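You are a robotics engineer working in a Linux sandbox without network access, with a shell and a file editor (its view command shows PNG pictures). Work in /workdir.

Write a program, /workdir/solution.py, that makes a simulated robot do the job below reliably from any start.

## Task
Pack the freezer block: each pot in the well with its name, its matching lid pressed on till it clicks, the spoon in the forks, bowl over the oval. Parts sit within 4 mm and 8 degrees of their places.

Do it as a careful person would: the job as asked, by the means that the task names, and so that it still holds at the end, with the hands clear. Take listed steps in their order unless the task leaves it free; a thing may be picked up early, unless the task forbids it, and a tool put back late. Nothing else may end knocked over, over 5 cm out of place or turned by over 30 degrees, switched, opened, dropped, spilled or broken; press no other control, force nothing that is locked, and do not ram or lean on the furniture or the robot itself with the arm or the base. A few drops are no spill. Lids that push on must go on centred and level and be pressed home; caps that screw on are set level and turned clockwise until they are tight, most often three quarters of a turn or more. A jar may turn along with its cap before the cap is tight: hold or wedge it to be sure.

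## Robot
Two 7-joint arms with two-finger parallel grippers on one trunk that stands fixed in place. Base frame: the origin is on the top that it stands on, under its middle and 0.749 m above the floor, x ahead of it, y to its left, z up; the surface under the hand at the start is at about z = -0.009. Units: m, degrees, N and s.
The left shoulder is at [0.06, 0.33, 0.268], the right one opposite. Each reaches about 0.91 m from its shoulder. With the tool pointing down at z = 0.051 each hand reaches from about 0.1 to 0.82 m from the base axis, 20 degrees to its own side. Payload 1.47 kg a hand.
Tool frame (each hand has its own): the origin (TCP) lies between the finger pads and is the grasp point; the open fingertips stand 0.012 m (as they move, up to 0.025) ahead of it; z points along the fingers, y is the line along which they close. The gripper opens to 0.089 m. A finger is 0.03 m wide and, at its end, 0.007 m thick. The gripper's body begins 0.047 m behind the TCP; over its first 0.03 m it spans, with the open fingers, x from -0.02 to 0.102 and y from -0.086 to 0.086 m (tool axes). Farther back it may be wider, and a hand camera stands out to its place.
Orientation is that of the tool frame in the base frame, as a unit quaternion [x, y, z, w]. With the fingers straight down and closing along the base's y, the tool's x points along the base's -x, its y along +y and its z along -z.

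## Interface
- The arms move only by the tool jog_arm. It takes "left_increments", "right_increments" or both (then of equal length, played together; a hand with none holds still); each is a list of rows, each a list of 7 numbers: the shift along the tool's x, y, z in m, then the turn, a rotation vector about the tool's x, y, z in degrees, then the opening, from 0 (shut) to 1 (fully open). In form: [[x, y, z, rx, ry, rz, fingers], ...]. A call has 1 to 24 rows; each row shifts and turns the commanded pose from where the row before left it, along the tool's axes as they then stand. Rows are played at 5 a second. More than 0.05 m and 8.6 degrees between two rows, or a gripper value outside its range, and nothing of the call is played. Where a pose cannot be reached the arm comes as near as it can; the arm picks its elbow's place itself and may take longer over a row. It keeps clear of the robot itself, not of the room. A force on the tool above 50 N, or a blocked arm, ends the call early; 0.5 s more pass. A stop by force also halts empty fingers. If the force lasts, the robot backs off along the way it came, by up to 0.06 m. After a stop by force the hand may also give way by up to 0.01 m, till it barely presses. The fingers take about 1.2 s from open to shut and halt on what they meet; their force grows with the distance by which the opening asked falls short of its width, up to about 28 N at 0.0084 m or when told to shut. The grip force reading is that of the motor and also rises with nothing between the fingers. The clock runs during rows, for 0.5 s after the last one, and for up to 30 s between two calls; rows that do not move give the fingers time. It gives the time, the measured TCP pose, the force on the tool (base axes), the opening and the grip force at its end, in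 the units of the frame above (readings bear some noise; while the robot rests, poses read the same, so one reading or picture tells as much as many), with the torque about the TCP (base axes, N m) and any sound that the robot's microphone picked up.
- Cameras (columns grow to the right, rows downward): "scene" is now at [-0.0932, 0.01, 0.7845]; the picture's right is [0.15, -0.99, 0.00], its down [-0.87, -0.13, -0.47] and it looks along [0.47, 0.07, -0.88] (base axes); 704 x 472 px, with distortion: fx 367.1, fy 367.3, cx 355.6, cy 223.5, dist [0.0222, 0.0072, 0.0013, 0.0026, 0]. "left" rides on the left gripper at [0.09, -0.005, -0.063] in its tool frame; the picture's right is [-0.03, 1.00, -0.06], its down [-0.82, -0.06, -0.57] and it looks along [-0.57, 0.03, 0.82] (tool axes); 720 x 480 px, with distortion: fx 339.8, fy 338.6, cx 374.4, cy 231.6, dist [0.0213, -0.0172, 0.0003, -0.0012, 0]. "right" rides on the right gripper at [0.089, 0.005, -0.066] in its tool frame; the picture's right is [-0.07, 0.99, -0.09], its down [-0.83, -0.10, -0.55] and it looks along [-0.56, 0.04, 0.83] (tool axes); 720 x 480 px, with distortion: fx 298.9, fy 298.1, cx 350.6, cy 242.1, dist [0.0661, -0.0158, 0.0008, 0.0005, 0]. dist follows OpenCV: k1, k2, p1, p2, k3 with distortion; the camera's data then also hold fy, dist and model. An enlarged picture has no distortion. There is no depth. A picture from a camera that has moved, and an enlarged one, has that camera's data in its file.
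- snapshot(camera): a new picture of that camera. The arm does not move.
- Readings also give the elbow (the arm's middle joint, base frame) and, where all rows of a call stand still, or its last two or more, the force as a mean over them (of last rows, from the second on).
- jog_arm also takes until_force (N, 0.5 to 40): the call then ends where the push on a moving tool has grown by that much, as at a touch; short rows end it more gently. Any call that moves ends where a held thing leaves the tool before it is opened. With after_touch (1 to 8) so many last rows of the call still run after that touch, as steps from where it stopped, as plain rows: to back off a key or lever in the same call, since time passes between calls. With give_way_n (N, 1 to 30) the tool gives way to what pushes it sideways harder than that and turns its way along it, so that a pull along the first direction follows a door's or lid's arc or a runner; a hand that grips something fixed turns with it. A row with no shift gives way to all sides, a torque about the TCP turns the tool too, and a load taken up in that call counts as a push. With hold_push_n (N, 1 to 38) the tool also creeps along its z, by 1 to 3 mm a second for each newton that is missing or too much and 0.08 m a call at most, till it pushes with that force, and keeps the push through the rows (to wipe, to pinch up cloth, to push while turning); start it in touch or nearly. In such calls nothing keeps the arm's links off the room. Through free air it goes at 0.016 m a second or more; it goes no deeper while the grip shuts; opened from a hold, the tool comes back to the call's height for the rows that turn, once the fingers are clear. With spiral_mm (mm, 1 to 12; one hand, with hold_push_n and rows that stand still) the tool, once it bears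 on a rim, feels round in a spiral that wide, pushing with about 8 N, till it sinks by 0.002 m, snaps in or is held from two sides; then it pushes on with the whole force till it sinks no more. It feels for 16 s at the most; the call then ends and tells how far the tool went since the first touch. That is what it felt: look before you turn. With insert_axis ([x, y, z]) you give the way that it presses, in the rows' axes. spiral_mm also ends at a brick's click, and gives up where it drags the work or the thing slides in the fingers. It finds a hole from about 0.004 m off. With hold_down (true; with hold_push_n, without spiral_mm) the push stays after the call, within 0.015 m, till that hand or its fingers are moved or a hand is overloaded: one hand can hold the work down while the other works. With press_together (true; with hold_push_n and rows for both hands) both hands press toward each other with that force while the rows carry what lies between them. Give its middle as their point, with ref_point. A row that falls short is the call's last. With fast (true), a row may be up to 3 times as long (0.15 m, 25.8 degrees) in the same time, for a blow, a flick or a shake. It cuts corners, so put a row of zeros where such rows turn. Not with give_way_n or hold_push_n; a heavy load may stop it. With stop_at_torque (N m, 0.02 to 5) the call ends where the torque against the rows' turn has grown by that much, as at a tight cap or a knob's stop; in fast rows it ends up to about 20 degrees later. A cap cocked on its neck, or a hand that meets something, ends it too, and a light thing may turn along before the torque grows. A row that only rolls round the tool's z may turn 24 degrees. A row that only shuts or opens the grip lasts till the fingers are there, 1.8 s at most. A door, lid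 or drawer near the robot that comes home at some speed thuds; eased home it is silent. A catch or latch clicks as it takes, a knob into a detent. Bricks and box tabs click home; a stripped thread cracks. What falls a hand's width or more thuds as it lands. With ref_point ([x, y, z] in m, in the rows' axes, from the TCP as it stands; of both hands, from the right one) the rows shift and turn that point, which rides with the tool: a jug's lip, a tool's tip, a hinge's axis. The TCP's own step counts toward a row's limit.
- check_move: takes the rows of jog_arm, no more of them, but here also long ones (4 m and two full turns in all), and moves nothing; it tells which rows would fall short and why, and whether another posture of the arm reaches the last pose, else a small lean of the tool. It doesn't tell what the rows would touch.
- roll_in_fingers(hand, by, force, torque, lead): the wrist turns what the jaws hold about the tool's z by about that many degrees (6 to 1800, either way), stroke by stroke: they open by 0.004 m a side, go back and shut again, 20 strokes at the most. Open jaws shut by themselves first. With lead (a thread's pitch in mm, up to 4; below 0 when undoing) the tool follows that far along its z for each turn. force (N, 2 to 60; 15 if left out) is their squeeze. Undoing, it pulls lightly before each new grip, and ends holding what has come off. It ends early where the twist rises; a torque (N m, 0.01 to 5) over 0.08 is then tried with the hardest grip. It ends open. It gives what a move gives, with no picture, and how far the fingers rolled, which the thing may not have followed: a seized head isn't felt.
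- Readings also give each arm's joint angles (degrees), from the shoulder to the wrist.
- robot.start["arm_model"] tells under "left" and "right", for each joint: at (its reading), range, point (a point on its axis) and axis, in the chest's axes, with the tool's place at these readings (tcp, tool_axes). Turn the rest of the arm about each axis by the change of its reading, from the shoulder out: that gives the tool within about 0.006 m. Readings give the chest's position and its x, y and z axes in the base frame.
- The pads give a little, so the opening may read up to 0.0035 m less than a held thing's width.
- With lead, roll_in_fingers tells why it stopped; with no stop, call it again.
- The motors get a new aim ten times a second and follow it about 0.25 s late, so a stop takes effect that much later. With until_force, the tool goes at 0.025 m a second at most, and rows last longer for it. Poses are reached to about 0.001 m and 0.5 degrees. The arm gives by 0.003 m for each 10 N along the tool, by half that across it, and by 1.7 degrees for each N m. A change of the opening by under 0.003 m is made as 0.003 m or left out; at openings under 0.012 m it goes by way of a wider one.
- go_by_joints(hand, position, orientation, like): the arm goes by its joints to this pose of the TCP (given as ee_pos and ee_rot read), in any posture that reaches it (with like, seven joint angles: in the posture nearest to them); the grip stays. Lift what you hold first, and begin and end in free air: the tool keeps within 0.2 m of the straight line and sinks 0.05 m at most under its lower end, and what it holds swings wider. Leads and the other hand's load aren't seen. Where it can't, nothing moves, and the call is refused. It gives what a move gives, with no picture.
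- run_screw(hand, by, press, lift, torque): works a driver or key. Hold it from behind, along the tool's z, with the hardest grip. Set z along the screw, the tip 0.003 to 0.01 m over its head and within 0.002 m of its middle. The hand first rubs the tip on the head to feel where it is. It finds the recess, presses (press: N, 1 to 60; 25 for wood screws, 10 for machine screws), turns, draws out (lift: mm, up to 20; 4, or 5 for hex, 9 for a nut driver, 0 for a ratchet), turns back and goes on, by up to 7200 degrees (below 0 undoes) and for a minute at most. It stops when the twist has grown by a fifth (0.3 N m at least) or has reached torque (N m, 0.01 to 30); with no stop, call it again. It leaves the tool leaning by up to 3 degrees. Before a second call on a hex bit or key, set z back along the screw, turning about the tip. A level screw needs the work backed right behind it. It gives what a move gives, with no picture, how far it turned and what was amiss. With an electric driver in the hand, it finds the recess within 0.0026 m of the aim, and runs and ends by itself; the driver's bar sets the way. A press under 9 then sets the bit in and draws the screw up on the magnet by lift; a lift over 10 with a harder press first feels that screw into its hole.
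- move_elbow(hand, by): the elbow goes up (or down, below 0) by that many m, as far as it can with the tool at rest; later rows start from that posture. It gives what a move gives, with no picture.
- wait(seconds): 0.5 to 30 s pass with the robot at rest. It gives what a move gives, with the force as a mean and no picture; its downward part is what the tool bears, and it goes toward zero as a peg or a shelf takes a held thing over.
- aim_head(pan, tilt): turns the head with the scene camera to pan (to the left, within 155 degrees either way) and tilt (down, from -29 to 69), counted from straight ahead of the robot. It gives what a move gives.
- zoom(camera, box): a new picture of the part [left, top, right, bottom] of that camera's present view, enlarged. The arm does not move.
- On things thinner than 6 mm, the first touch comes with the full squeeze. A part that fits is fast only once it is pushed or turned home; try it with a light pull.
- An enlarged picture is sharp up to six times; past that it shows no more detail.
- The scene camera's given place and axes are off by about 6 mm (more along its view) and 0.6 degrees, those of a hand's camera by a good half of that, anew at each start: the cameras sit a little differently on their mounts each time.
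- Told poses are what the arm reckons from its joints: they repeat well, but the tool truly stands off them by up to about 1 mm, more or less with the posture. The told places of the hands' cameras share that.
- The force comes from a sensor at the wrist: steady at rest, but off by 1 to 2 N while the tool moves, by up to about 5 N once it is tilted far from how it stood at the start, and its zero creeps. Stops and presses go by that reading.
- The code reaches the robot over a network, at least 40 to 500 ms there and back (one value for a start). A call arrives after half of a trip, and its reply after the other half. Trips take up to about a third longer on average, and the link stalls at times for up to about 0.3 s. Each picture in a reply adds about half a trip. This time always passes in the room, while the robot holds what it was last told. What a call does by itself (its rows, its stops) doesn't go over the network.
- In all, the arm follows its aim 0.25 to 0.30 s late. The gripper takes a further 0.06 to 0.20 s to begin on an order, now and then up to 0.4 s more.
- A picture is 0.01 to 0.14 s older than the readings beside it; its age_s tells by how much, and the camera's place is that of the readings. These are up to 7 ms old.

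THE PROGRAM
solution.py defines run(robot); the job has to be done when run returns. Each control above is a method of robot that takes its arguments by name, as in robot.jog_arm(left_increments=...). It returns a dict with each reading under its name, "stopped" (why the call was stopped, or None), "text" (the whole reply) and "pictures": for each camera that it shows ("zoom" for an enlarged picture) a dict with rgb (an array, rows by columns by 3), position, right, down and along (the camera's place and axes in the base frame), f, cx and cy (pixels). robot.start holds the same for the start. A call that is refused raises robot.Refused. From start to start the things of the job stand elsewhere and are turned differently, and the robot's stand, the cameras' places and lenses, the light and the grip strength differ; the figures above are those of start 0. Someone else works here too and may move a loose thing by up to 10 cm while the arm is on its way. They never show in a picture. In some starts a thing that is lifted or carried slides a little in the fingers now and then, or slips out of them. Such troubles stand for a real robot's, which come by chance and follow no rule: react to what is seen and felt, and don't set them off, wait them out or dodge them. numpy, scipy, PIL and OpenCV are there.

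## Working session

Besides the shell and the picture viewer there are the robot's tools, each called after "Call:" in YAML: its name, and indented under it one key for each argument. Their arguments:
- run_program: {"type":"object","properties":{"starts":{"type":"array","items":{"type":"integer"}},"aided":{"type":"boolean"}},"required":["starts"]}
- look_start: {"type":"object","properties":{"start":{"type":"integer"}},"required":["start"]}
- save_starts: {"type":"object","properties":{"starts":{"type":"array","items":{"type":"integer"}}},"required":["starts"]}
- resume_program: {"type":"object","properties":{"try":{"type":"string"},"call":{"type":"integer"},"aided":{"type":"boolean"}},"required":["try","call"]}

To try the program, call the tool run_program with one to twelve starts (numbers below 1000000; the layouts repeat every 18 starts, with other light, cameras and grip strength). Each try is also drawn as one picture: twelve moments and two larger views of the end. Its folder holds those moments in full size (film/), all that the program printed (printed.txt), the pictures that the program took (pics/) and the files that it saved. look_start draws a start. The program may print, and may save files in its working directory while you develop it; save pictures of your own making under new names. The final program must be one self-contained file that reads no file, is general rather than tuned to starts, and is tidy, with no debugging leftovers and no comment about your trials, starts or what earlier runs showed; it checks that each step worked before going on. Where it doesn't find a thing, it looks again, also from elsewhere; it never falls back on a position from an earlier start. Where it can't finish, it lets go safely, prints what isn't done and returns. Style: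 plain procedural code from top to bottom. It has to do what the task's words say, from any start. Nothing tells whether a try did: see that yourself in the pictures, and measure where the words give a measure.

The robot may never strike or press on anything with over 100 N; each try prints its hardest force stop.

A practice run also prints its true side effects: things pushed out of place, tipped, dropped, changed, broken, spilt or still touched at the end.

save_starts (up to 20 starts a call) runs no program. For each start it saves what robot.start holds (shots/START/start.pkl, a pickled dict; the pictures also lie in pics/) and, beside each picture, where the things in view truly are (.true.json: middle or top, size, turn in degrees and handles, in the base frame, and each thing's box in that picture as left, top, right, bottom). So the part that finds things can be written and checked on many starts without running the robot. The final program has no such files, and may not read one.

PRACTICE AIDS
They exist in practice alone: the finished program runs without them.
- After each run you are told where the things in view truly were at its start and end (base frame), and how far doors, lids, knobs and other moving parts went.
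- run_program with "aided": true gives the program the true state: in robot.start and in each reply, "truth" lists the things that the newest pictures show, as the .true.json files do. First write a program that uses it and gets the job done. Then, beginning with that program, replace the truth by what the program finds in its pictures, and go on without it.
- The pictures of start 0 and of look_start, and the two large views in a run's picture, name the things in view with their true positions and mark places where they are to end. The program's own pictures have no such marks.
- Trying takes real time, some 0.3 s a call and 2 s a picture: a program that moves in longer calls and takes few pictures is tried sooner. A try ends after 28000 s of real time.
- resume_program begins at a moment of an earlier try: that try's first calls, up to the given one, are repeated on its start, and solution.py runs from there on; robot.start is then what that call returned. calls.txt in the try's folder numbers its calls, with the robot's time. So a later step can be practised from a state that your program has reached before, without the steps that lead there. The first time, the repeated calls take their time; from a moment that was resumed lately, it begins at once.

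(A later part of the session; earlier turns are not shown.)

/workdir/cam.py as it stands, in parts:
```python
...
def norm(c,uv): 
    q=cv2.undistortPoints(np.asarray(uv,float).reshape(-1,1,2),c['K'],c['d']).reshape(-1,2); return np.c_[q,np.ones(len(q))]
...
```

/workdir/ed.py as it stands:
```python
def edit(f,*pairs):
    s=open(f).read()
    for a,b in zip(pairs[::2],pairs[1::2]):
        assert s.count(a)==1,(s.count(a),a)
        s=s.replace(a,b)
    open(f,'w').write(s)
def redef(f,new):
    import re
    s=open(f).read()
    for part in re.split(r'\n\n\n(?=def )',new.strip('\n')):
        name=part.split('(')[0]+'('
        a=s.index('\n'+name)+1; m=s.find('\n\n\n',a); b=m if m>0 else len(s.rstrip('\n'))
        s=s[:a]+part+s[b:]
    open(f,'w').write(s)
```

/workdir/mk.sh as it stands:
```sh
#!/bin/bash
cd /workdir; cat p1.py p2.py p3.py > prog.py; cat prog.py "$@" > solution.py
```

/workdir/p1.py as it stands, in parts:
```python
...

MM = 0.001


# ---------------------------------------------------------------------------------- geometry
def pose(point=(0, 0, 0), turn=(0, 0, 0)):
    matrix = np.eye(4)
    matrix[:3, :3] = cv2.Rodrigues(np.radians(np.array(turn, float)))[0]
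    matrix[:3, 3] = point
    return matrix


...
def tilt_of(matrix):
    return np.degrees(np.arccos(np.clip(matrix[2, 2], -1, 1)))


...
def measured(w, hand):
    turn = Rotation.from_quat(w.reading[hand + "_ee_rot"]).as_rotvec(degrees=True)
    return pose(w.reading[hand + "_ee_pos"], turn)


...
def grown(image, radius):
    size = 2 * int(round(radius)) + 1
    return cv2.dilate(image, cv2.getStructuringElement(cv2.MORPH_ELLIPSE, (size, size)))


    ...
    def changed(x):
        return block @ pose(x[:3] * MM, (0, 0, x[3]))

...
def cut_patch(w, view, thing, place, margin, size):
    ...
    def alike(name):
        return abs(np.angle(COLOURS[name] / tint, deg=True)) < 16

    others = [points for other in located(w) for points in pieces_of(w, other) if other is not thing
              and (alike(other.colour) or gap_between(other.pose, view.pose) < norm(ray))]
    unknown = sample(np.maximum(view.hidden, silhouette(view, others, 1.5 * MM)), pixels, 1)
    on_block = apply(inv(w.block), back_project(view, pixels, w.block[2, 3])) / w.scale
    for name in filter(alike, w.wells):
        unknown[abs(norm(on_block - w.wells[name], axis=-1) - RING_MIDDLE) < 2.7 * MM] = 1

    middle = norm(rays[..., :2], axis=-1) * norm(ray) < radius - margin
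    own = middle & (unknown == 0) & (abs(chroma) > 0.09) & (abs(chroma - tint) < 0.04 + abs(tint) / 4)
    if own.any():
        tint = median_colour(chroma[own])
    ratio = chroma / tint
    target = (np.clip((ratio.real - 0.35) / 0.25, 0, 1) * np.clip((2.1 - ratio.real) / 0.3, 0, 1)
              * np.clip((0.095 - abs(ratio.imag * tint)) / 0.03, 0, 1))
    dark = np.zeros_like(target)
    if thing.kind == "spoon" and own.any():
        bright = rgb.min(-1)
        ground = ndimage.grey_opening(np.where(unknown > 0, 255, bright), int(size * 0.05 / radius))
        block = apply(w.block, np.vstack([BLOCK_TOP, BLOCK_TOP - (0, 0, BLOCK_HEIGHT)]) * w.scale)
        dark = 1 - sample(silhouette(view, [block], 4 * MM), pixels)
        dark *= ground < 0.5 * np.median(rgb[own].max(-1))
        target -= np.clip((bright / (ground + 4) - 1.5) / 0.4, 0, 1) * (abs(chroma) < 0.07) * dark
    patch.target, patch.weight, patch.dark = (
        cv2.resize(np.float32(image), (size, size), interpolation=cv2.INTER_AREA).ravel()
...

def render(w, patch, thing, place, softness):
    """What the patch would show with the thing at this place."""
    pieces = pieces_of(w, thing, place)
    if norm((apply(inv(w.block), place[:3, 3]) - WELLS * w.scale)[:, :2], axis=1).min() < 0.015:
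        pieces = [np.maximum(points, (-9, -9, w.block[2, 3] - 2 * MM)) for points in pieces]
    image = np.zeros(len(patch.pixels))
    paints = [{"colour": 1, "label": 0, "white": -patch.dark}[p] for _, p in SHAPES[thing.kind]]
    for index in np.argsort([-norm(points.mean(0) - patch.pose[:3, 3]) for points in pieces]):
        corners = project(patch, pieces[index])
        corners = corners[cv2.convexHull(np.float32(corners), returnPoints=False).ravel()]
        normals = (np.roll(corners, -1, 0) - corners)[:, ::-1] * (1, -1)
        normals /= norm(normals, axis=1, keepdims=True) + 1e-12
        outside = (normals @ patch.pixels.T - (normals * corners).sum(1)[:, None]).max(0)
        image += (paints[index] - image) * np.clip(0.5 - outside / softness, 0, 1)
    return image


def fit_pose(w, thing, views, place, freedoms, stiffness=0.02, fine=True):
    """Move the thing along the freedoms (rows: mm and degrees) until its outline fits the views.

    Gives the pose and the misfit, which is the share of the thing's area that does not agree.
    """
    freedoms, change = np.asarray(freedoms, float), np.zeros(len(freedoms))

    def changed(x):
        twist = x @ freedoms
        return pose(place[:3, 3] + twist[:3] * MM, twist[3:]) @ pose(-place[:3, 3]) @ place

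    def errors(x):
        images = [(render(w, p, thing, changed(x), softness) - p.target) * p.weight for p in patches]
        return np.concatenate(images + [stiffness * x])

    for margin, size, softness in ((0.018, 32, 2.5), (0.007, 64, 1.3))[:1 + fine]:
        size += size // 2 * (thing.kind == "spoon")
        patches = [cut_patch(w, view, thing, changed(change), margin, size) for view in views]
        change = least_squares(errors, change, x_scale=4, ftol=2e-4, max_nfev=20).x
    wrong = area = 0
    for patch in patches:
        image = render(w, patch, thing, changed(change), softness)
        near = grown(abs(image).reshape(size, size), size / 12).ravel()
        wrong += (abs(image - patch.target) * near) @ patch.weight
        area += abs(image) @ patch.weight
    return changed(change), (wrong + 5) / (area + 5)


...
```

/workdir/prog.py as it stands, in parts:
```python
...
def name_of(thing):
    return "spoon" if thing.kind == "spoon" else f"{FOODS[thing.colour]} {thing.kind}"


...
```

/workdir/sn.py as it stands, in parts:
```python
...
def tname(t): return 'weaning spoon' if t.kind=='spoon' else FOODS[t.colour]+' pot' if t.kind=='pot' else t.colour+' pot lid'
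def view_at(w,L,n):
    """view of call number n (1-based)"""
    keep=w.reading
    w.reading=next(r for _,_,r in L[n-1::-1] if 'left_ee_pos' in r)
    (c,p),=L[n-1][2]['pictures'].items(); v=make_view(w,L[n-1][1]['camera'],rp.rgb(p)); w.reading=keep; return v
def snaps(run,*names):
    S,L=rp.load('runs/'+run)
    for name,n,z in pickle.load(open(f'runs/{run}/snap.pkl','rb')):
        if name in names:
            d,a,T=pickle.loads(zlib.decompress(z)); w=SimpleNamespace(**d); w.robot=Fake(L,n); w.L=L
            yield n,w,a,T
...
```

View /workdir/v/a.png

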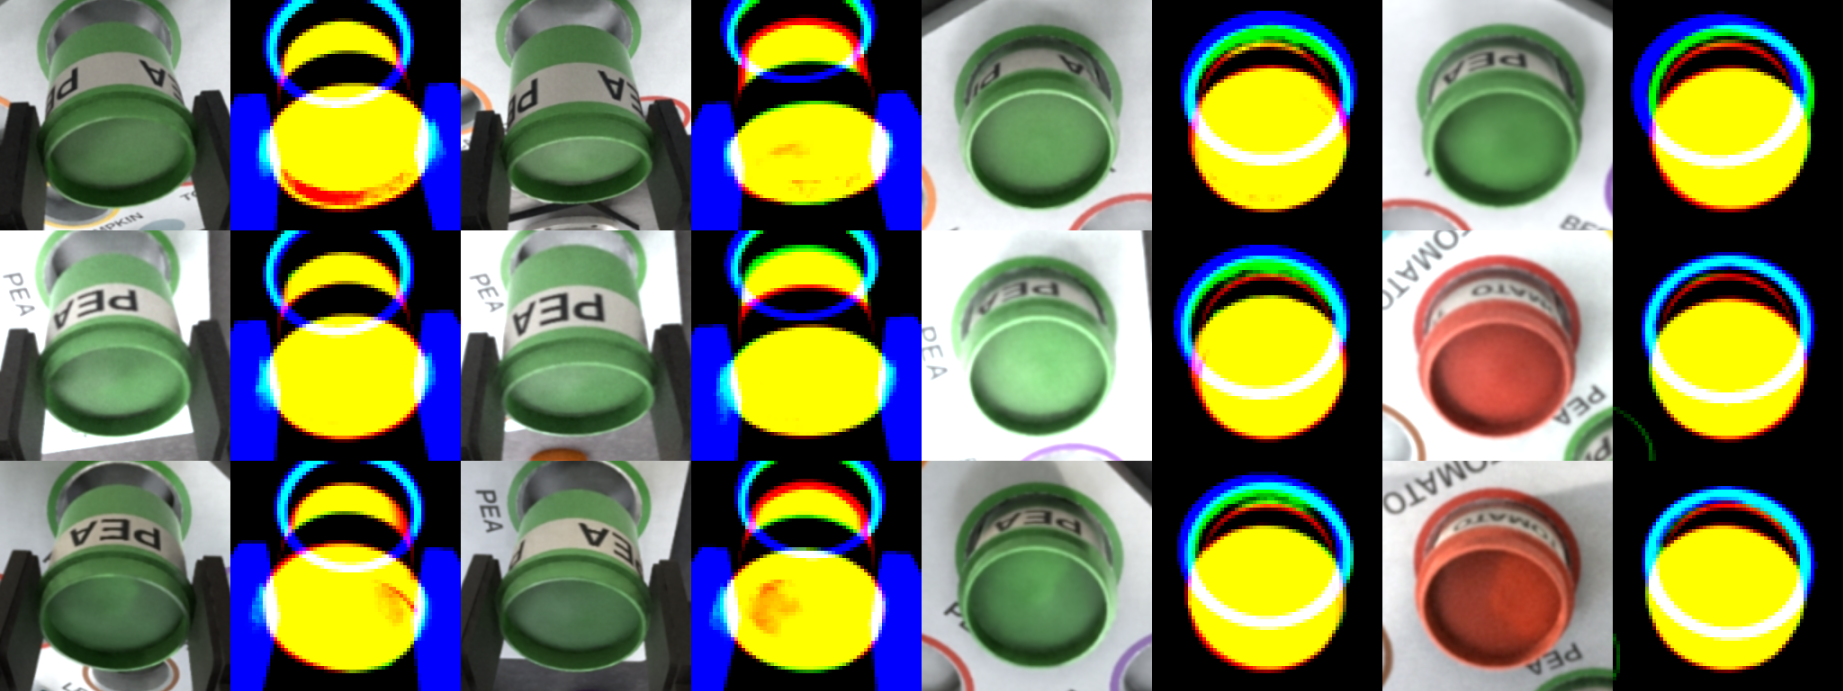

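```bash
cd /workdir && python - <<'EOF'
from ed import *
edit('p1.py','def render(w, patch, thing, place, softness):','def render(w, patch, thing, place, softness, swell=0):',
'np.clip(0.5 - outside / softness, 0, 1)','np.clip(0.5 + (swell - outside) / softness, 0, 1)',
'''    Gives the pose and the misfit, which is the share of the thing's area that does not agree.
    """
    freedoms, change = np.asarray(freedoms, float), np.zeros(len(freedoms))
''','''    Blur swells or shrinks an outline with the ground behind it, so that is fitted too. Gives the
    pose and the misfit, which is the share of the thing's area that does not agree.
    """
    freedoms, change = np.asarray(freedoms, float), np.zeros(len(freedoms) + 1)
''','twist = x @ freedoms','twist = x[1:] @ freedoms',
'''        images = [(render(w, p, thing, changed(x), softness) - p.target) * p.weight for p in patches]
        return np.concatenate(images + [stiffness * x])
''','''        images = [(render(w, patch, thing, changed(x), softness, SW*np.tanh(x[0] / 4)) - patch.target)
                  * patch.weight for patch in patches]
        return np.concatenate(images + [SK * x[:1], stiffness * x[1:]])
''','MM = 0.001\n','MM = 0.001\nSW,SK=1,.5\n','RING_MIDDLE) < 2.7 * MM','RING_MIDDLE) < 4 * MM')
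EOF
./mk.sh; cat > q.py <<'EOF'
from sn import *
C=[]
for run in ('016_start0','016_start11','016_start13'):
  for n,w,a,T in snaps(run,'held_pose'):
    h,t,held,_=a; tr=T[tname(t)]
    if tr['tilt']>20 or (t.kind=='pot' and len(t.tried)>1 and tilt_of(measured(w,h)@held)<99 and abs(180-tilt_of(held)-10*round((180-tilt_of(held))/10))>.7): continue
    C.append((run,n,w,h,t,held,view_at(w,w.L,n),tr))
for sw,sk,st in ((None,0,0),(0,.5,.3),(1,.5,.3),(1,.2,.3),(1,.2,.6),(1,.1,.6)):
  prog.SW,prog.SK=sw,sk; E={'pot':[],'lid':[],'spoon':[]}
  for run,n,w,h,t,held,v,tr in C:
    tool,zero=measured(w,h),np.zeros(3); place=tool@held
    fr=[np.r_[tool[:3,0],zero],np.r_[tool[:3,1],zero],np.r_[tool[:3,2],zero],np.r_[zero,tool[:3,1]]]
    if sw is not None: place,m=fit_pose(w,t,[v],place,fr,st)
    e=np.r_[1e3*(place[:3,3]-tr['centre'])@tool[:3,:3],tilt_of(place)-tr['tilt']]; E[t.kind].append(e)
    if sw is None and norm(e[:3])>1.6: print(run,n,name_of(t),len(t.tried),e)
  print(sw,sk,st,*[(k,len(e),np.mean(e,0),np.std(e,0)) for k,e in E.items()],sep='\n   ')
EOF
python q.py
```

```text
016_start0 92 pea pot 2 [-5.09  0.13  1.32 10.47]
016_start0 154 pea pot 4 [2.8  0.78 1.01 9.49]
016_start0 539 tomato lid 2 [  0.67  -0.68  -1.9  175.69]
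016_start0 969 spoon 1 [-1.41 -0.56 -1.9  -1.74]
016_start11 288 lentil pot 3 [-5.37 -1.12  1.17  9.15]
016_start11 315 pea lid 1 [ 1.32  0.58 -0.7   0.16]
016_start11 379 carrot lid 1 [-3.56 -0.15 -0.91  0.23]
016_start13 99 pea pot 2 [ 1.51  0.86  0.27 10.04]
016_start13 394 tomato lid 2 [-1.18  0.59  1.24  0.  ]
016_start13 455 tomato lid 4 [-1.78  0.37  0.94  0.  ]
016_start13 519 tomato lid 6 [-0.79  0.63  1.34  0.  ]
016_start13 554 tomato lid 7 [-1.01  0.62  1.24  0.23]
None
   0
   0
   ('pot', 21, array([-0.41,  0.11,  0.18,  2.05]), array([1.78, 0.52, 0.7 , 3.76]))
   ('lid', 26, array([-0.18, -0.01,  0.06, 13.74]), array([ 1.14,  0.5 ,  0.8 , 47.2 ]))
   ('spoon', 1, array([-1.41, -0.56, -1.9 , -1.74]), array([0., 0., 0., 0.]))
0
   0.5
   0.3
   ('pot', 21, array([-0.91,  0.12,  0.85,  1.32]), array([2.38, 0.55, 1.46, 2.38]))
   ('lid', 26, array([-0.9 ,  0.01,  0.58, 14.26]), array([ 1.12,  0.43,  1.8 , 45.82]))
   ('spoon', 1, array([ 0.37, -0.4 ,  0.81, -1.17]), array([0., 0., 0., 0.]))
1
   0.5
   0.3
   ('pot', 21, array([-0.22,  0.12,  0.16,  1.21]), array([2.05, 0.57, 1.17, 2.44]))
   ('lid', 26, array([-0.7 ,  0.  ,  0.41, 14.15]), array([ 1.08,  0.43,  1.51, 45.71]))
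   ('spoon', 1, array([ 0.34, -0.43,  0.83, -1.15]), array([0., 0., 0., 0.]))
1
   0.2
   0.3
   ('pot', 21, array([ 0.41,  0.11, -0.47,  1.29]), array([1.92, 0.61, 1.08, 2.54]))
   ('lid', 26, array([-0.55, -0.01,  0.24, 14.14]), array([ 1.08,  0.43,  1.25, 45.94]))
   ('spoon', 1, array([ 0.32, -0.42,  0.83, -1.13]), array([0., 0., 0., 0.]))
1
   0.2
   0.6
   ('pot', 21, array([-0.31,  0.09,  0.14,  1.58]), array([1.91, 0.57, 0.88, 2.77]))
   ('lid', 26, array([-0.48, -0.01,  0.07, 13.79]), array([ 1.06,  0.43,  1.07, 46.38]))
   ('spoon', 1, array([-0.08, -0.24,  0.32, -0.73]), array([0., 0., 0., 0.]))
1
   0.1
   0.6
   ('pot', 21, array([-0.23,  0.08,  0.07,  1.62]), array([1.86, 0.57, 0.86, 2.83]))
   ('lid', 26, array([-0.46, -0.01,  0.02, 13.84]), array([ 1.08,  0.43,  0.97, 46.54]))
   ('spoon', 1, array([-0.08, -0.24,  0.32, -0.73]), array([0., 0., 0., 0.]))
```

```bash
cd /workdir && python - <<'EOF'
from ed import *
edit('p1.py','''    dark = np.zeros_like(target)
''','''    if LIN:
        light = (rgb / 255) ** LIN
        amount = (light @ np.exp(2j * np.pi / 3 * np.arange(3)) / tint).real
        core = 1 - grown(np.float32(target < 0.5), CORE)
        level = cv2.GaussianBlur(amount * core, (0, 0), 2.5) / (cv2.GaussianBlur(core, (0, 0), 2.5) + 1e-9)
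        target = np.where(grown(core, 2 * CORE) > core, np.clip(amount / (level + 1e-9), 0, 1) * np.clip((0.095 - abs(ratio.imag * tint)) / 0.03, 0, 1), target)
    dark = np.zeros_like(target)
''','SW,SK=1,.5','SW,SK,LIN,CORE=1,.5,0,3')
EOF
./mk.sh; cat > q.py <<'EOF'
from sn import *
import sys
C=[]
for run in ('016_start0','016_start11','016_start13'):
  for n,w,a,T in snaps(run,'held_pose'):
    h,t,held,_=a; tr=T[tname(t)]
    if len(t.tried)>1 or t.kind=='spoon': continue
    C.append((run,n,w,h,t,held,view_at(w,w.L,n),tr))
for sw,sk,st,lin,core in eval(sys.argv[1]):
  prog.SW,prog.SK,prog.LIN,prog.CORE=sw,sk,lin,core; s=''
  for d in ((0,0,0),(.004,0,0),(0,0,-.004)):
   E={'pot':[],'lid':[]}
   for run,n,w,h,t,held,v,tr in C:
    tool,zero=measured(w,h),np.zeros(3); place=tool@pose(d)@held
    fr=[np.r_[tool[:3,0],zero],np.r_[tool[:3,1],zero],np.r_[tool[:3,2],zero],np.r_[zero,tool[:3,1]]]
    if sw is not None: place,m=fit_pose(w,t,[v],place,fr,st)
    e=np.r_[1e3*(place[:3,3]-tr['centre'])@tool[:3,:3],np.degrees(place[:3,2]@tool[:3,0]-tool[2,0])]; E[t.kind].append(e[[0,2,3]])
   s+='\n    '+' '.join(f'{k} {np.mean(e,0)} {np.std(e,0)}' for k,e in E.items())
  print(sw,sk,st,lin,core,s)
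EOF
python q.py "(None,0,0,0,0),(0,.5,.3,0,0),(1,.5,.3,0,0),(1,.2,.6,0,0)" > v/o1 & python q.py "(0,.5,.3,1,3),(0,.5,.3,2.2,3),(0,.5,.3,1,5),(0,.5,.3,2.2,5)"; wait; cat v/o1
```

```text
0 0.5 0.3 1 3 
    pot [-0.76  0.4  -0.  ] [0.54 0.52 0.49] lid [-0.46 -0.08  0.56] [0.75 0.73 0.9 ]
    pot [-0.67  0.32 -0.05] [0.53 0.53 0.45] lid [-0.03 -0.41  0.49] [0.7  0.74 0.9 ]
    pot [-0.66  0.3  -0.04] [0.55 0.53 0.48] lid [-0.12 -0.57 -0.13] [0.73 0.77 0.85]
0 0.5 0.3 2.2 3 
    pot [-0.36 -0.25  0.79] [0.56 0.5  0.72] lid [-0.21 -0.21  0.64] [0.62 0.65 0.7 ]
    pot [-0.29 -0.32  0.74] [0.54 0.5  0.7 ] lid [ 0.25 -0.55  0.6 ] [0.62 0.7  0.65]
    pot [-0.3  -0.33  0.77] [0.55 0.51 0.73] lid [ 0.15 -0.69  0.04] [0.67 0.69 0.68]
0 0.5 0.3 1 5 
    pot [-0.72  0.34  0.13] [0.56 0.56 0.59] lid [-0.67  0.08  0.58] [0.71 0.68 0.96]
    pot [-0.62  0.25  0.06] [0.57 0.59 0.5 ] lid [-0.16 -0.28  0.6 ] [0.66 0.7  0.9 ]
    pot [-0.62  0.24  0.11] [0.59 0.6  0.57] lid [-0.31 -0.43 -0.09] [0.79 0.76 0.94]
0 0.5 0.3 2.2 5 
    pot [-0.15 -0.52  1.27] [0.73 0.81 1.03] lid [-0.45 -0.02  0.76] [0.68 0.66 0.82]
    pot [-0.02 -0.65  1.25] [0.76 0.84 1.05] lid [ 0.16 -0.44  0.81] [0.6  0.68 0.74]
    pot [-0.06 -0.64  1.27] [0.74 0.82 1.05] lid [-0.01 -0.55  0.2 ] [0.61 0.66 0.74]
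None 0 0 0 0 
    pot [-0.13 -0.04 -0.05] [0.56 0.62 0.18] lid [ 0.13 -0.2   0.04] [1.2  0.52 0.15]
    pot [ 3.87 -0.04 -0.05] [0.56 0.62 0.18] lid [ 4.13 -0.2   0.04] [1.2  0.52 0.15]
    pot [-0.13 -4.04 -0.05] [0.56 0.62 0.18] lid [ 0.13 -4.2   0.04] [1.2  0.52 0.15]
0 0.5 0.3 0 0 
    pot [-1.27  1.11 -0.27] [0.49 0.6  0.36] lid [-0.61  0.    0.7 ] [1.   0.96 1.17]
    pot [-1.21  1.05 -0.3 ] [0.49 0.61 0.35] lid [-0.29 -0.25  0.63] [0.94 0.97 1.1 ]
    pot [-1.2   1.02 -0.3 ] [0.49 0.61 0.36] lid [-0.31 -0.44  0.08] [0.96 1.01 1.09]
1 0.5 0.3 0 0 
    pot [-0.42  0.27 -0.01] [0.43 0.48 0.36] lid [-0.48 -0.12  0.72] [0.79 0.67 1.11]
    pot [ 0.18 -0.32  0.11] [0.47 0.49 0.35] lid [ 0.32 -0.9   0.84] [0.74 0.7  1.07]
    pot [ 0.16 -0.32  0.13] [0.47 0.5  0.35] lid [ 0.3  -1.09  0.33] [0.8  0.76 1.05]
1 0.2 0.6 0 0 
    pot [ 0.06 -0.19  0.14] [0.57 0.43 0.36] lid [-0.29 -0.38  0.4 ] [0.81 0.5  0.44]
    pot [ 1.47 -1.55  0.37] [0.61 0.46 0.34] lid [ 1.42 -2.    0.8 ] [0.76 0.49 0.45]
    pot [ 1.43 -1.59  0.43] [0.59 0.47 0.35] lid [ 1.31 -2.37  0.03] [0.77 0.55 0.51]
```

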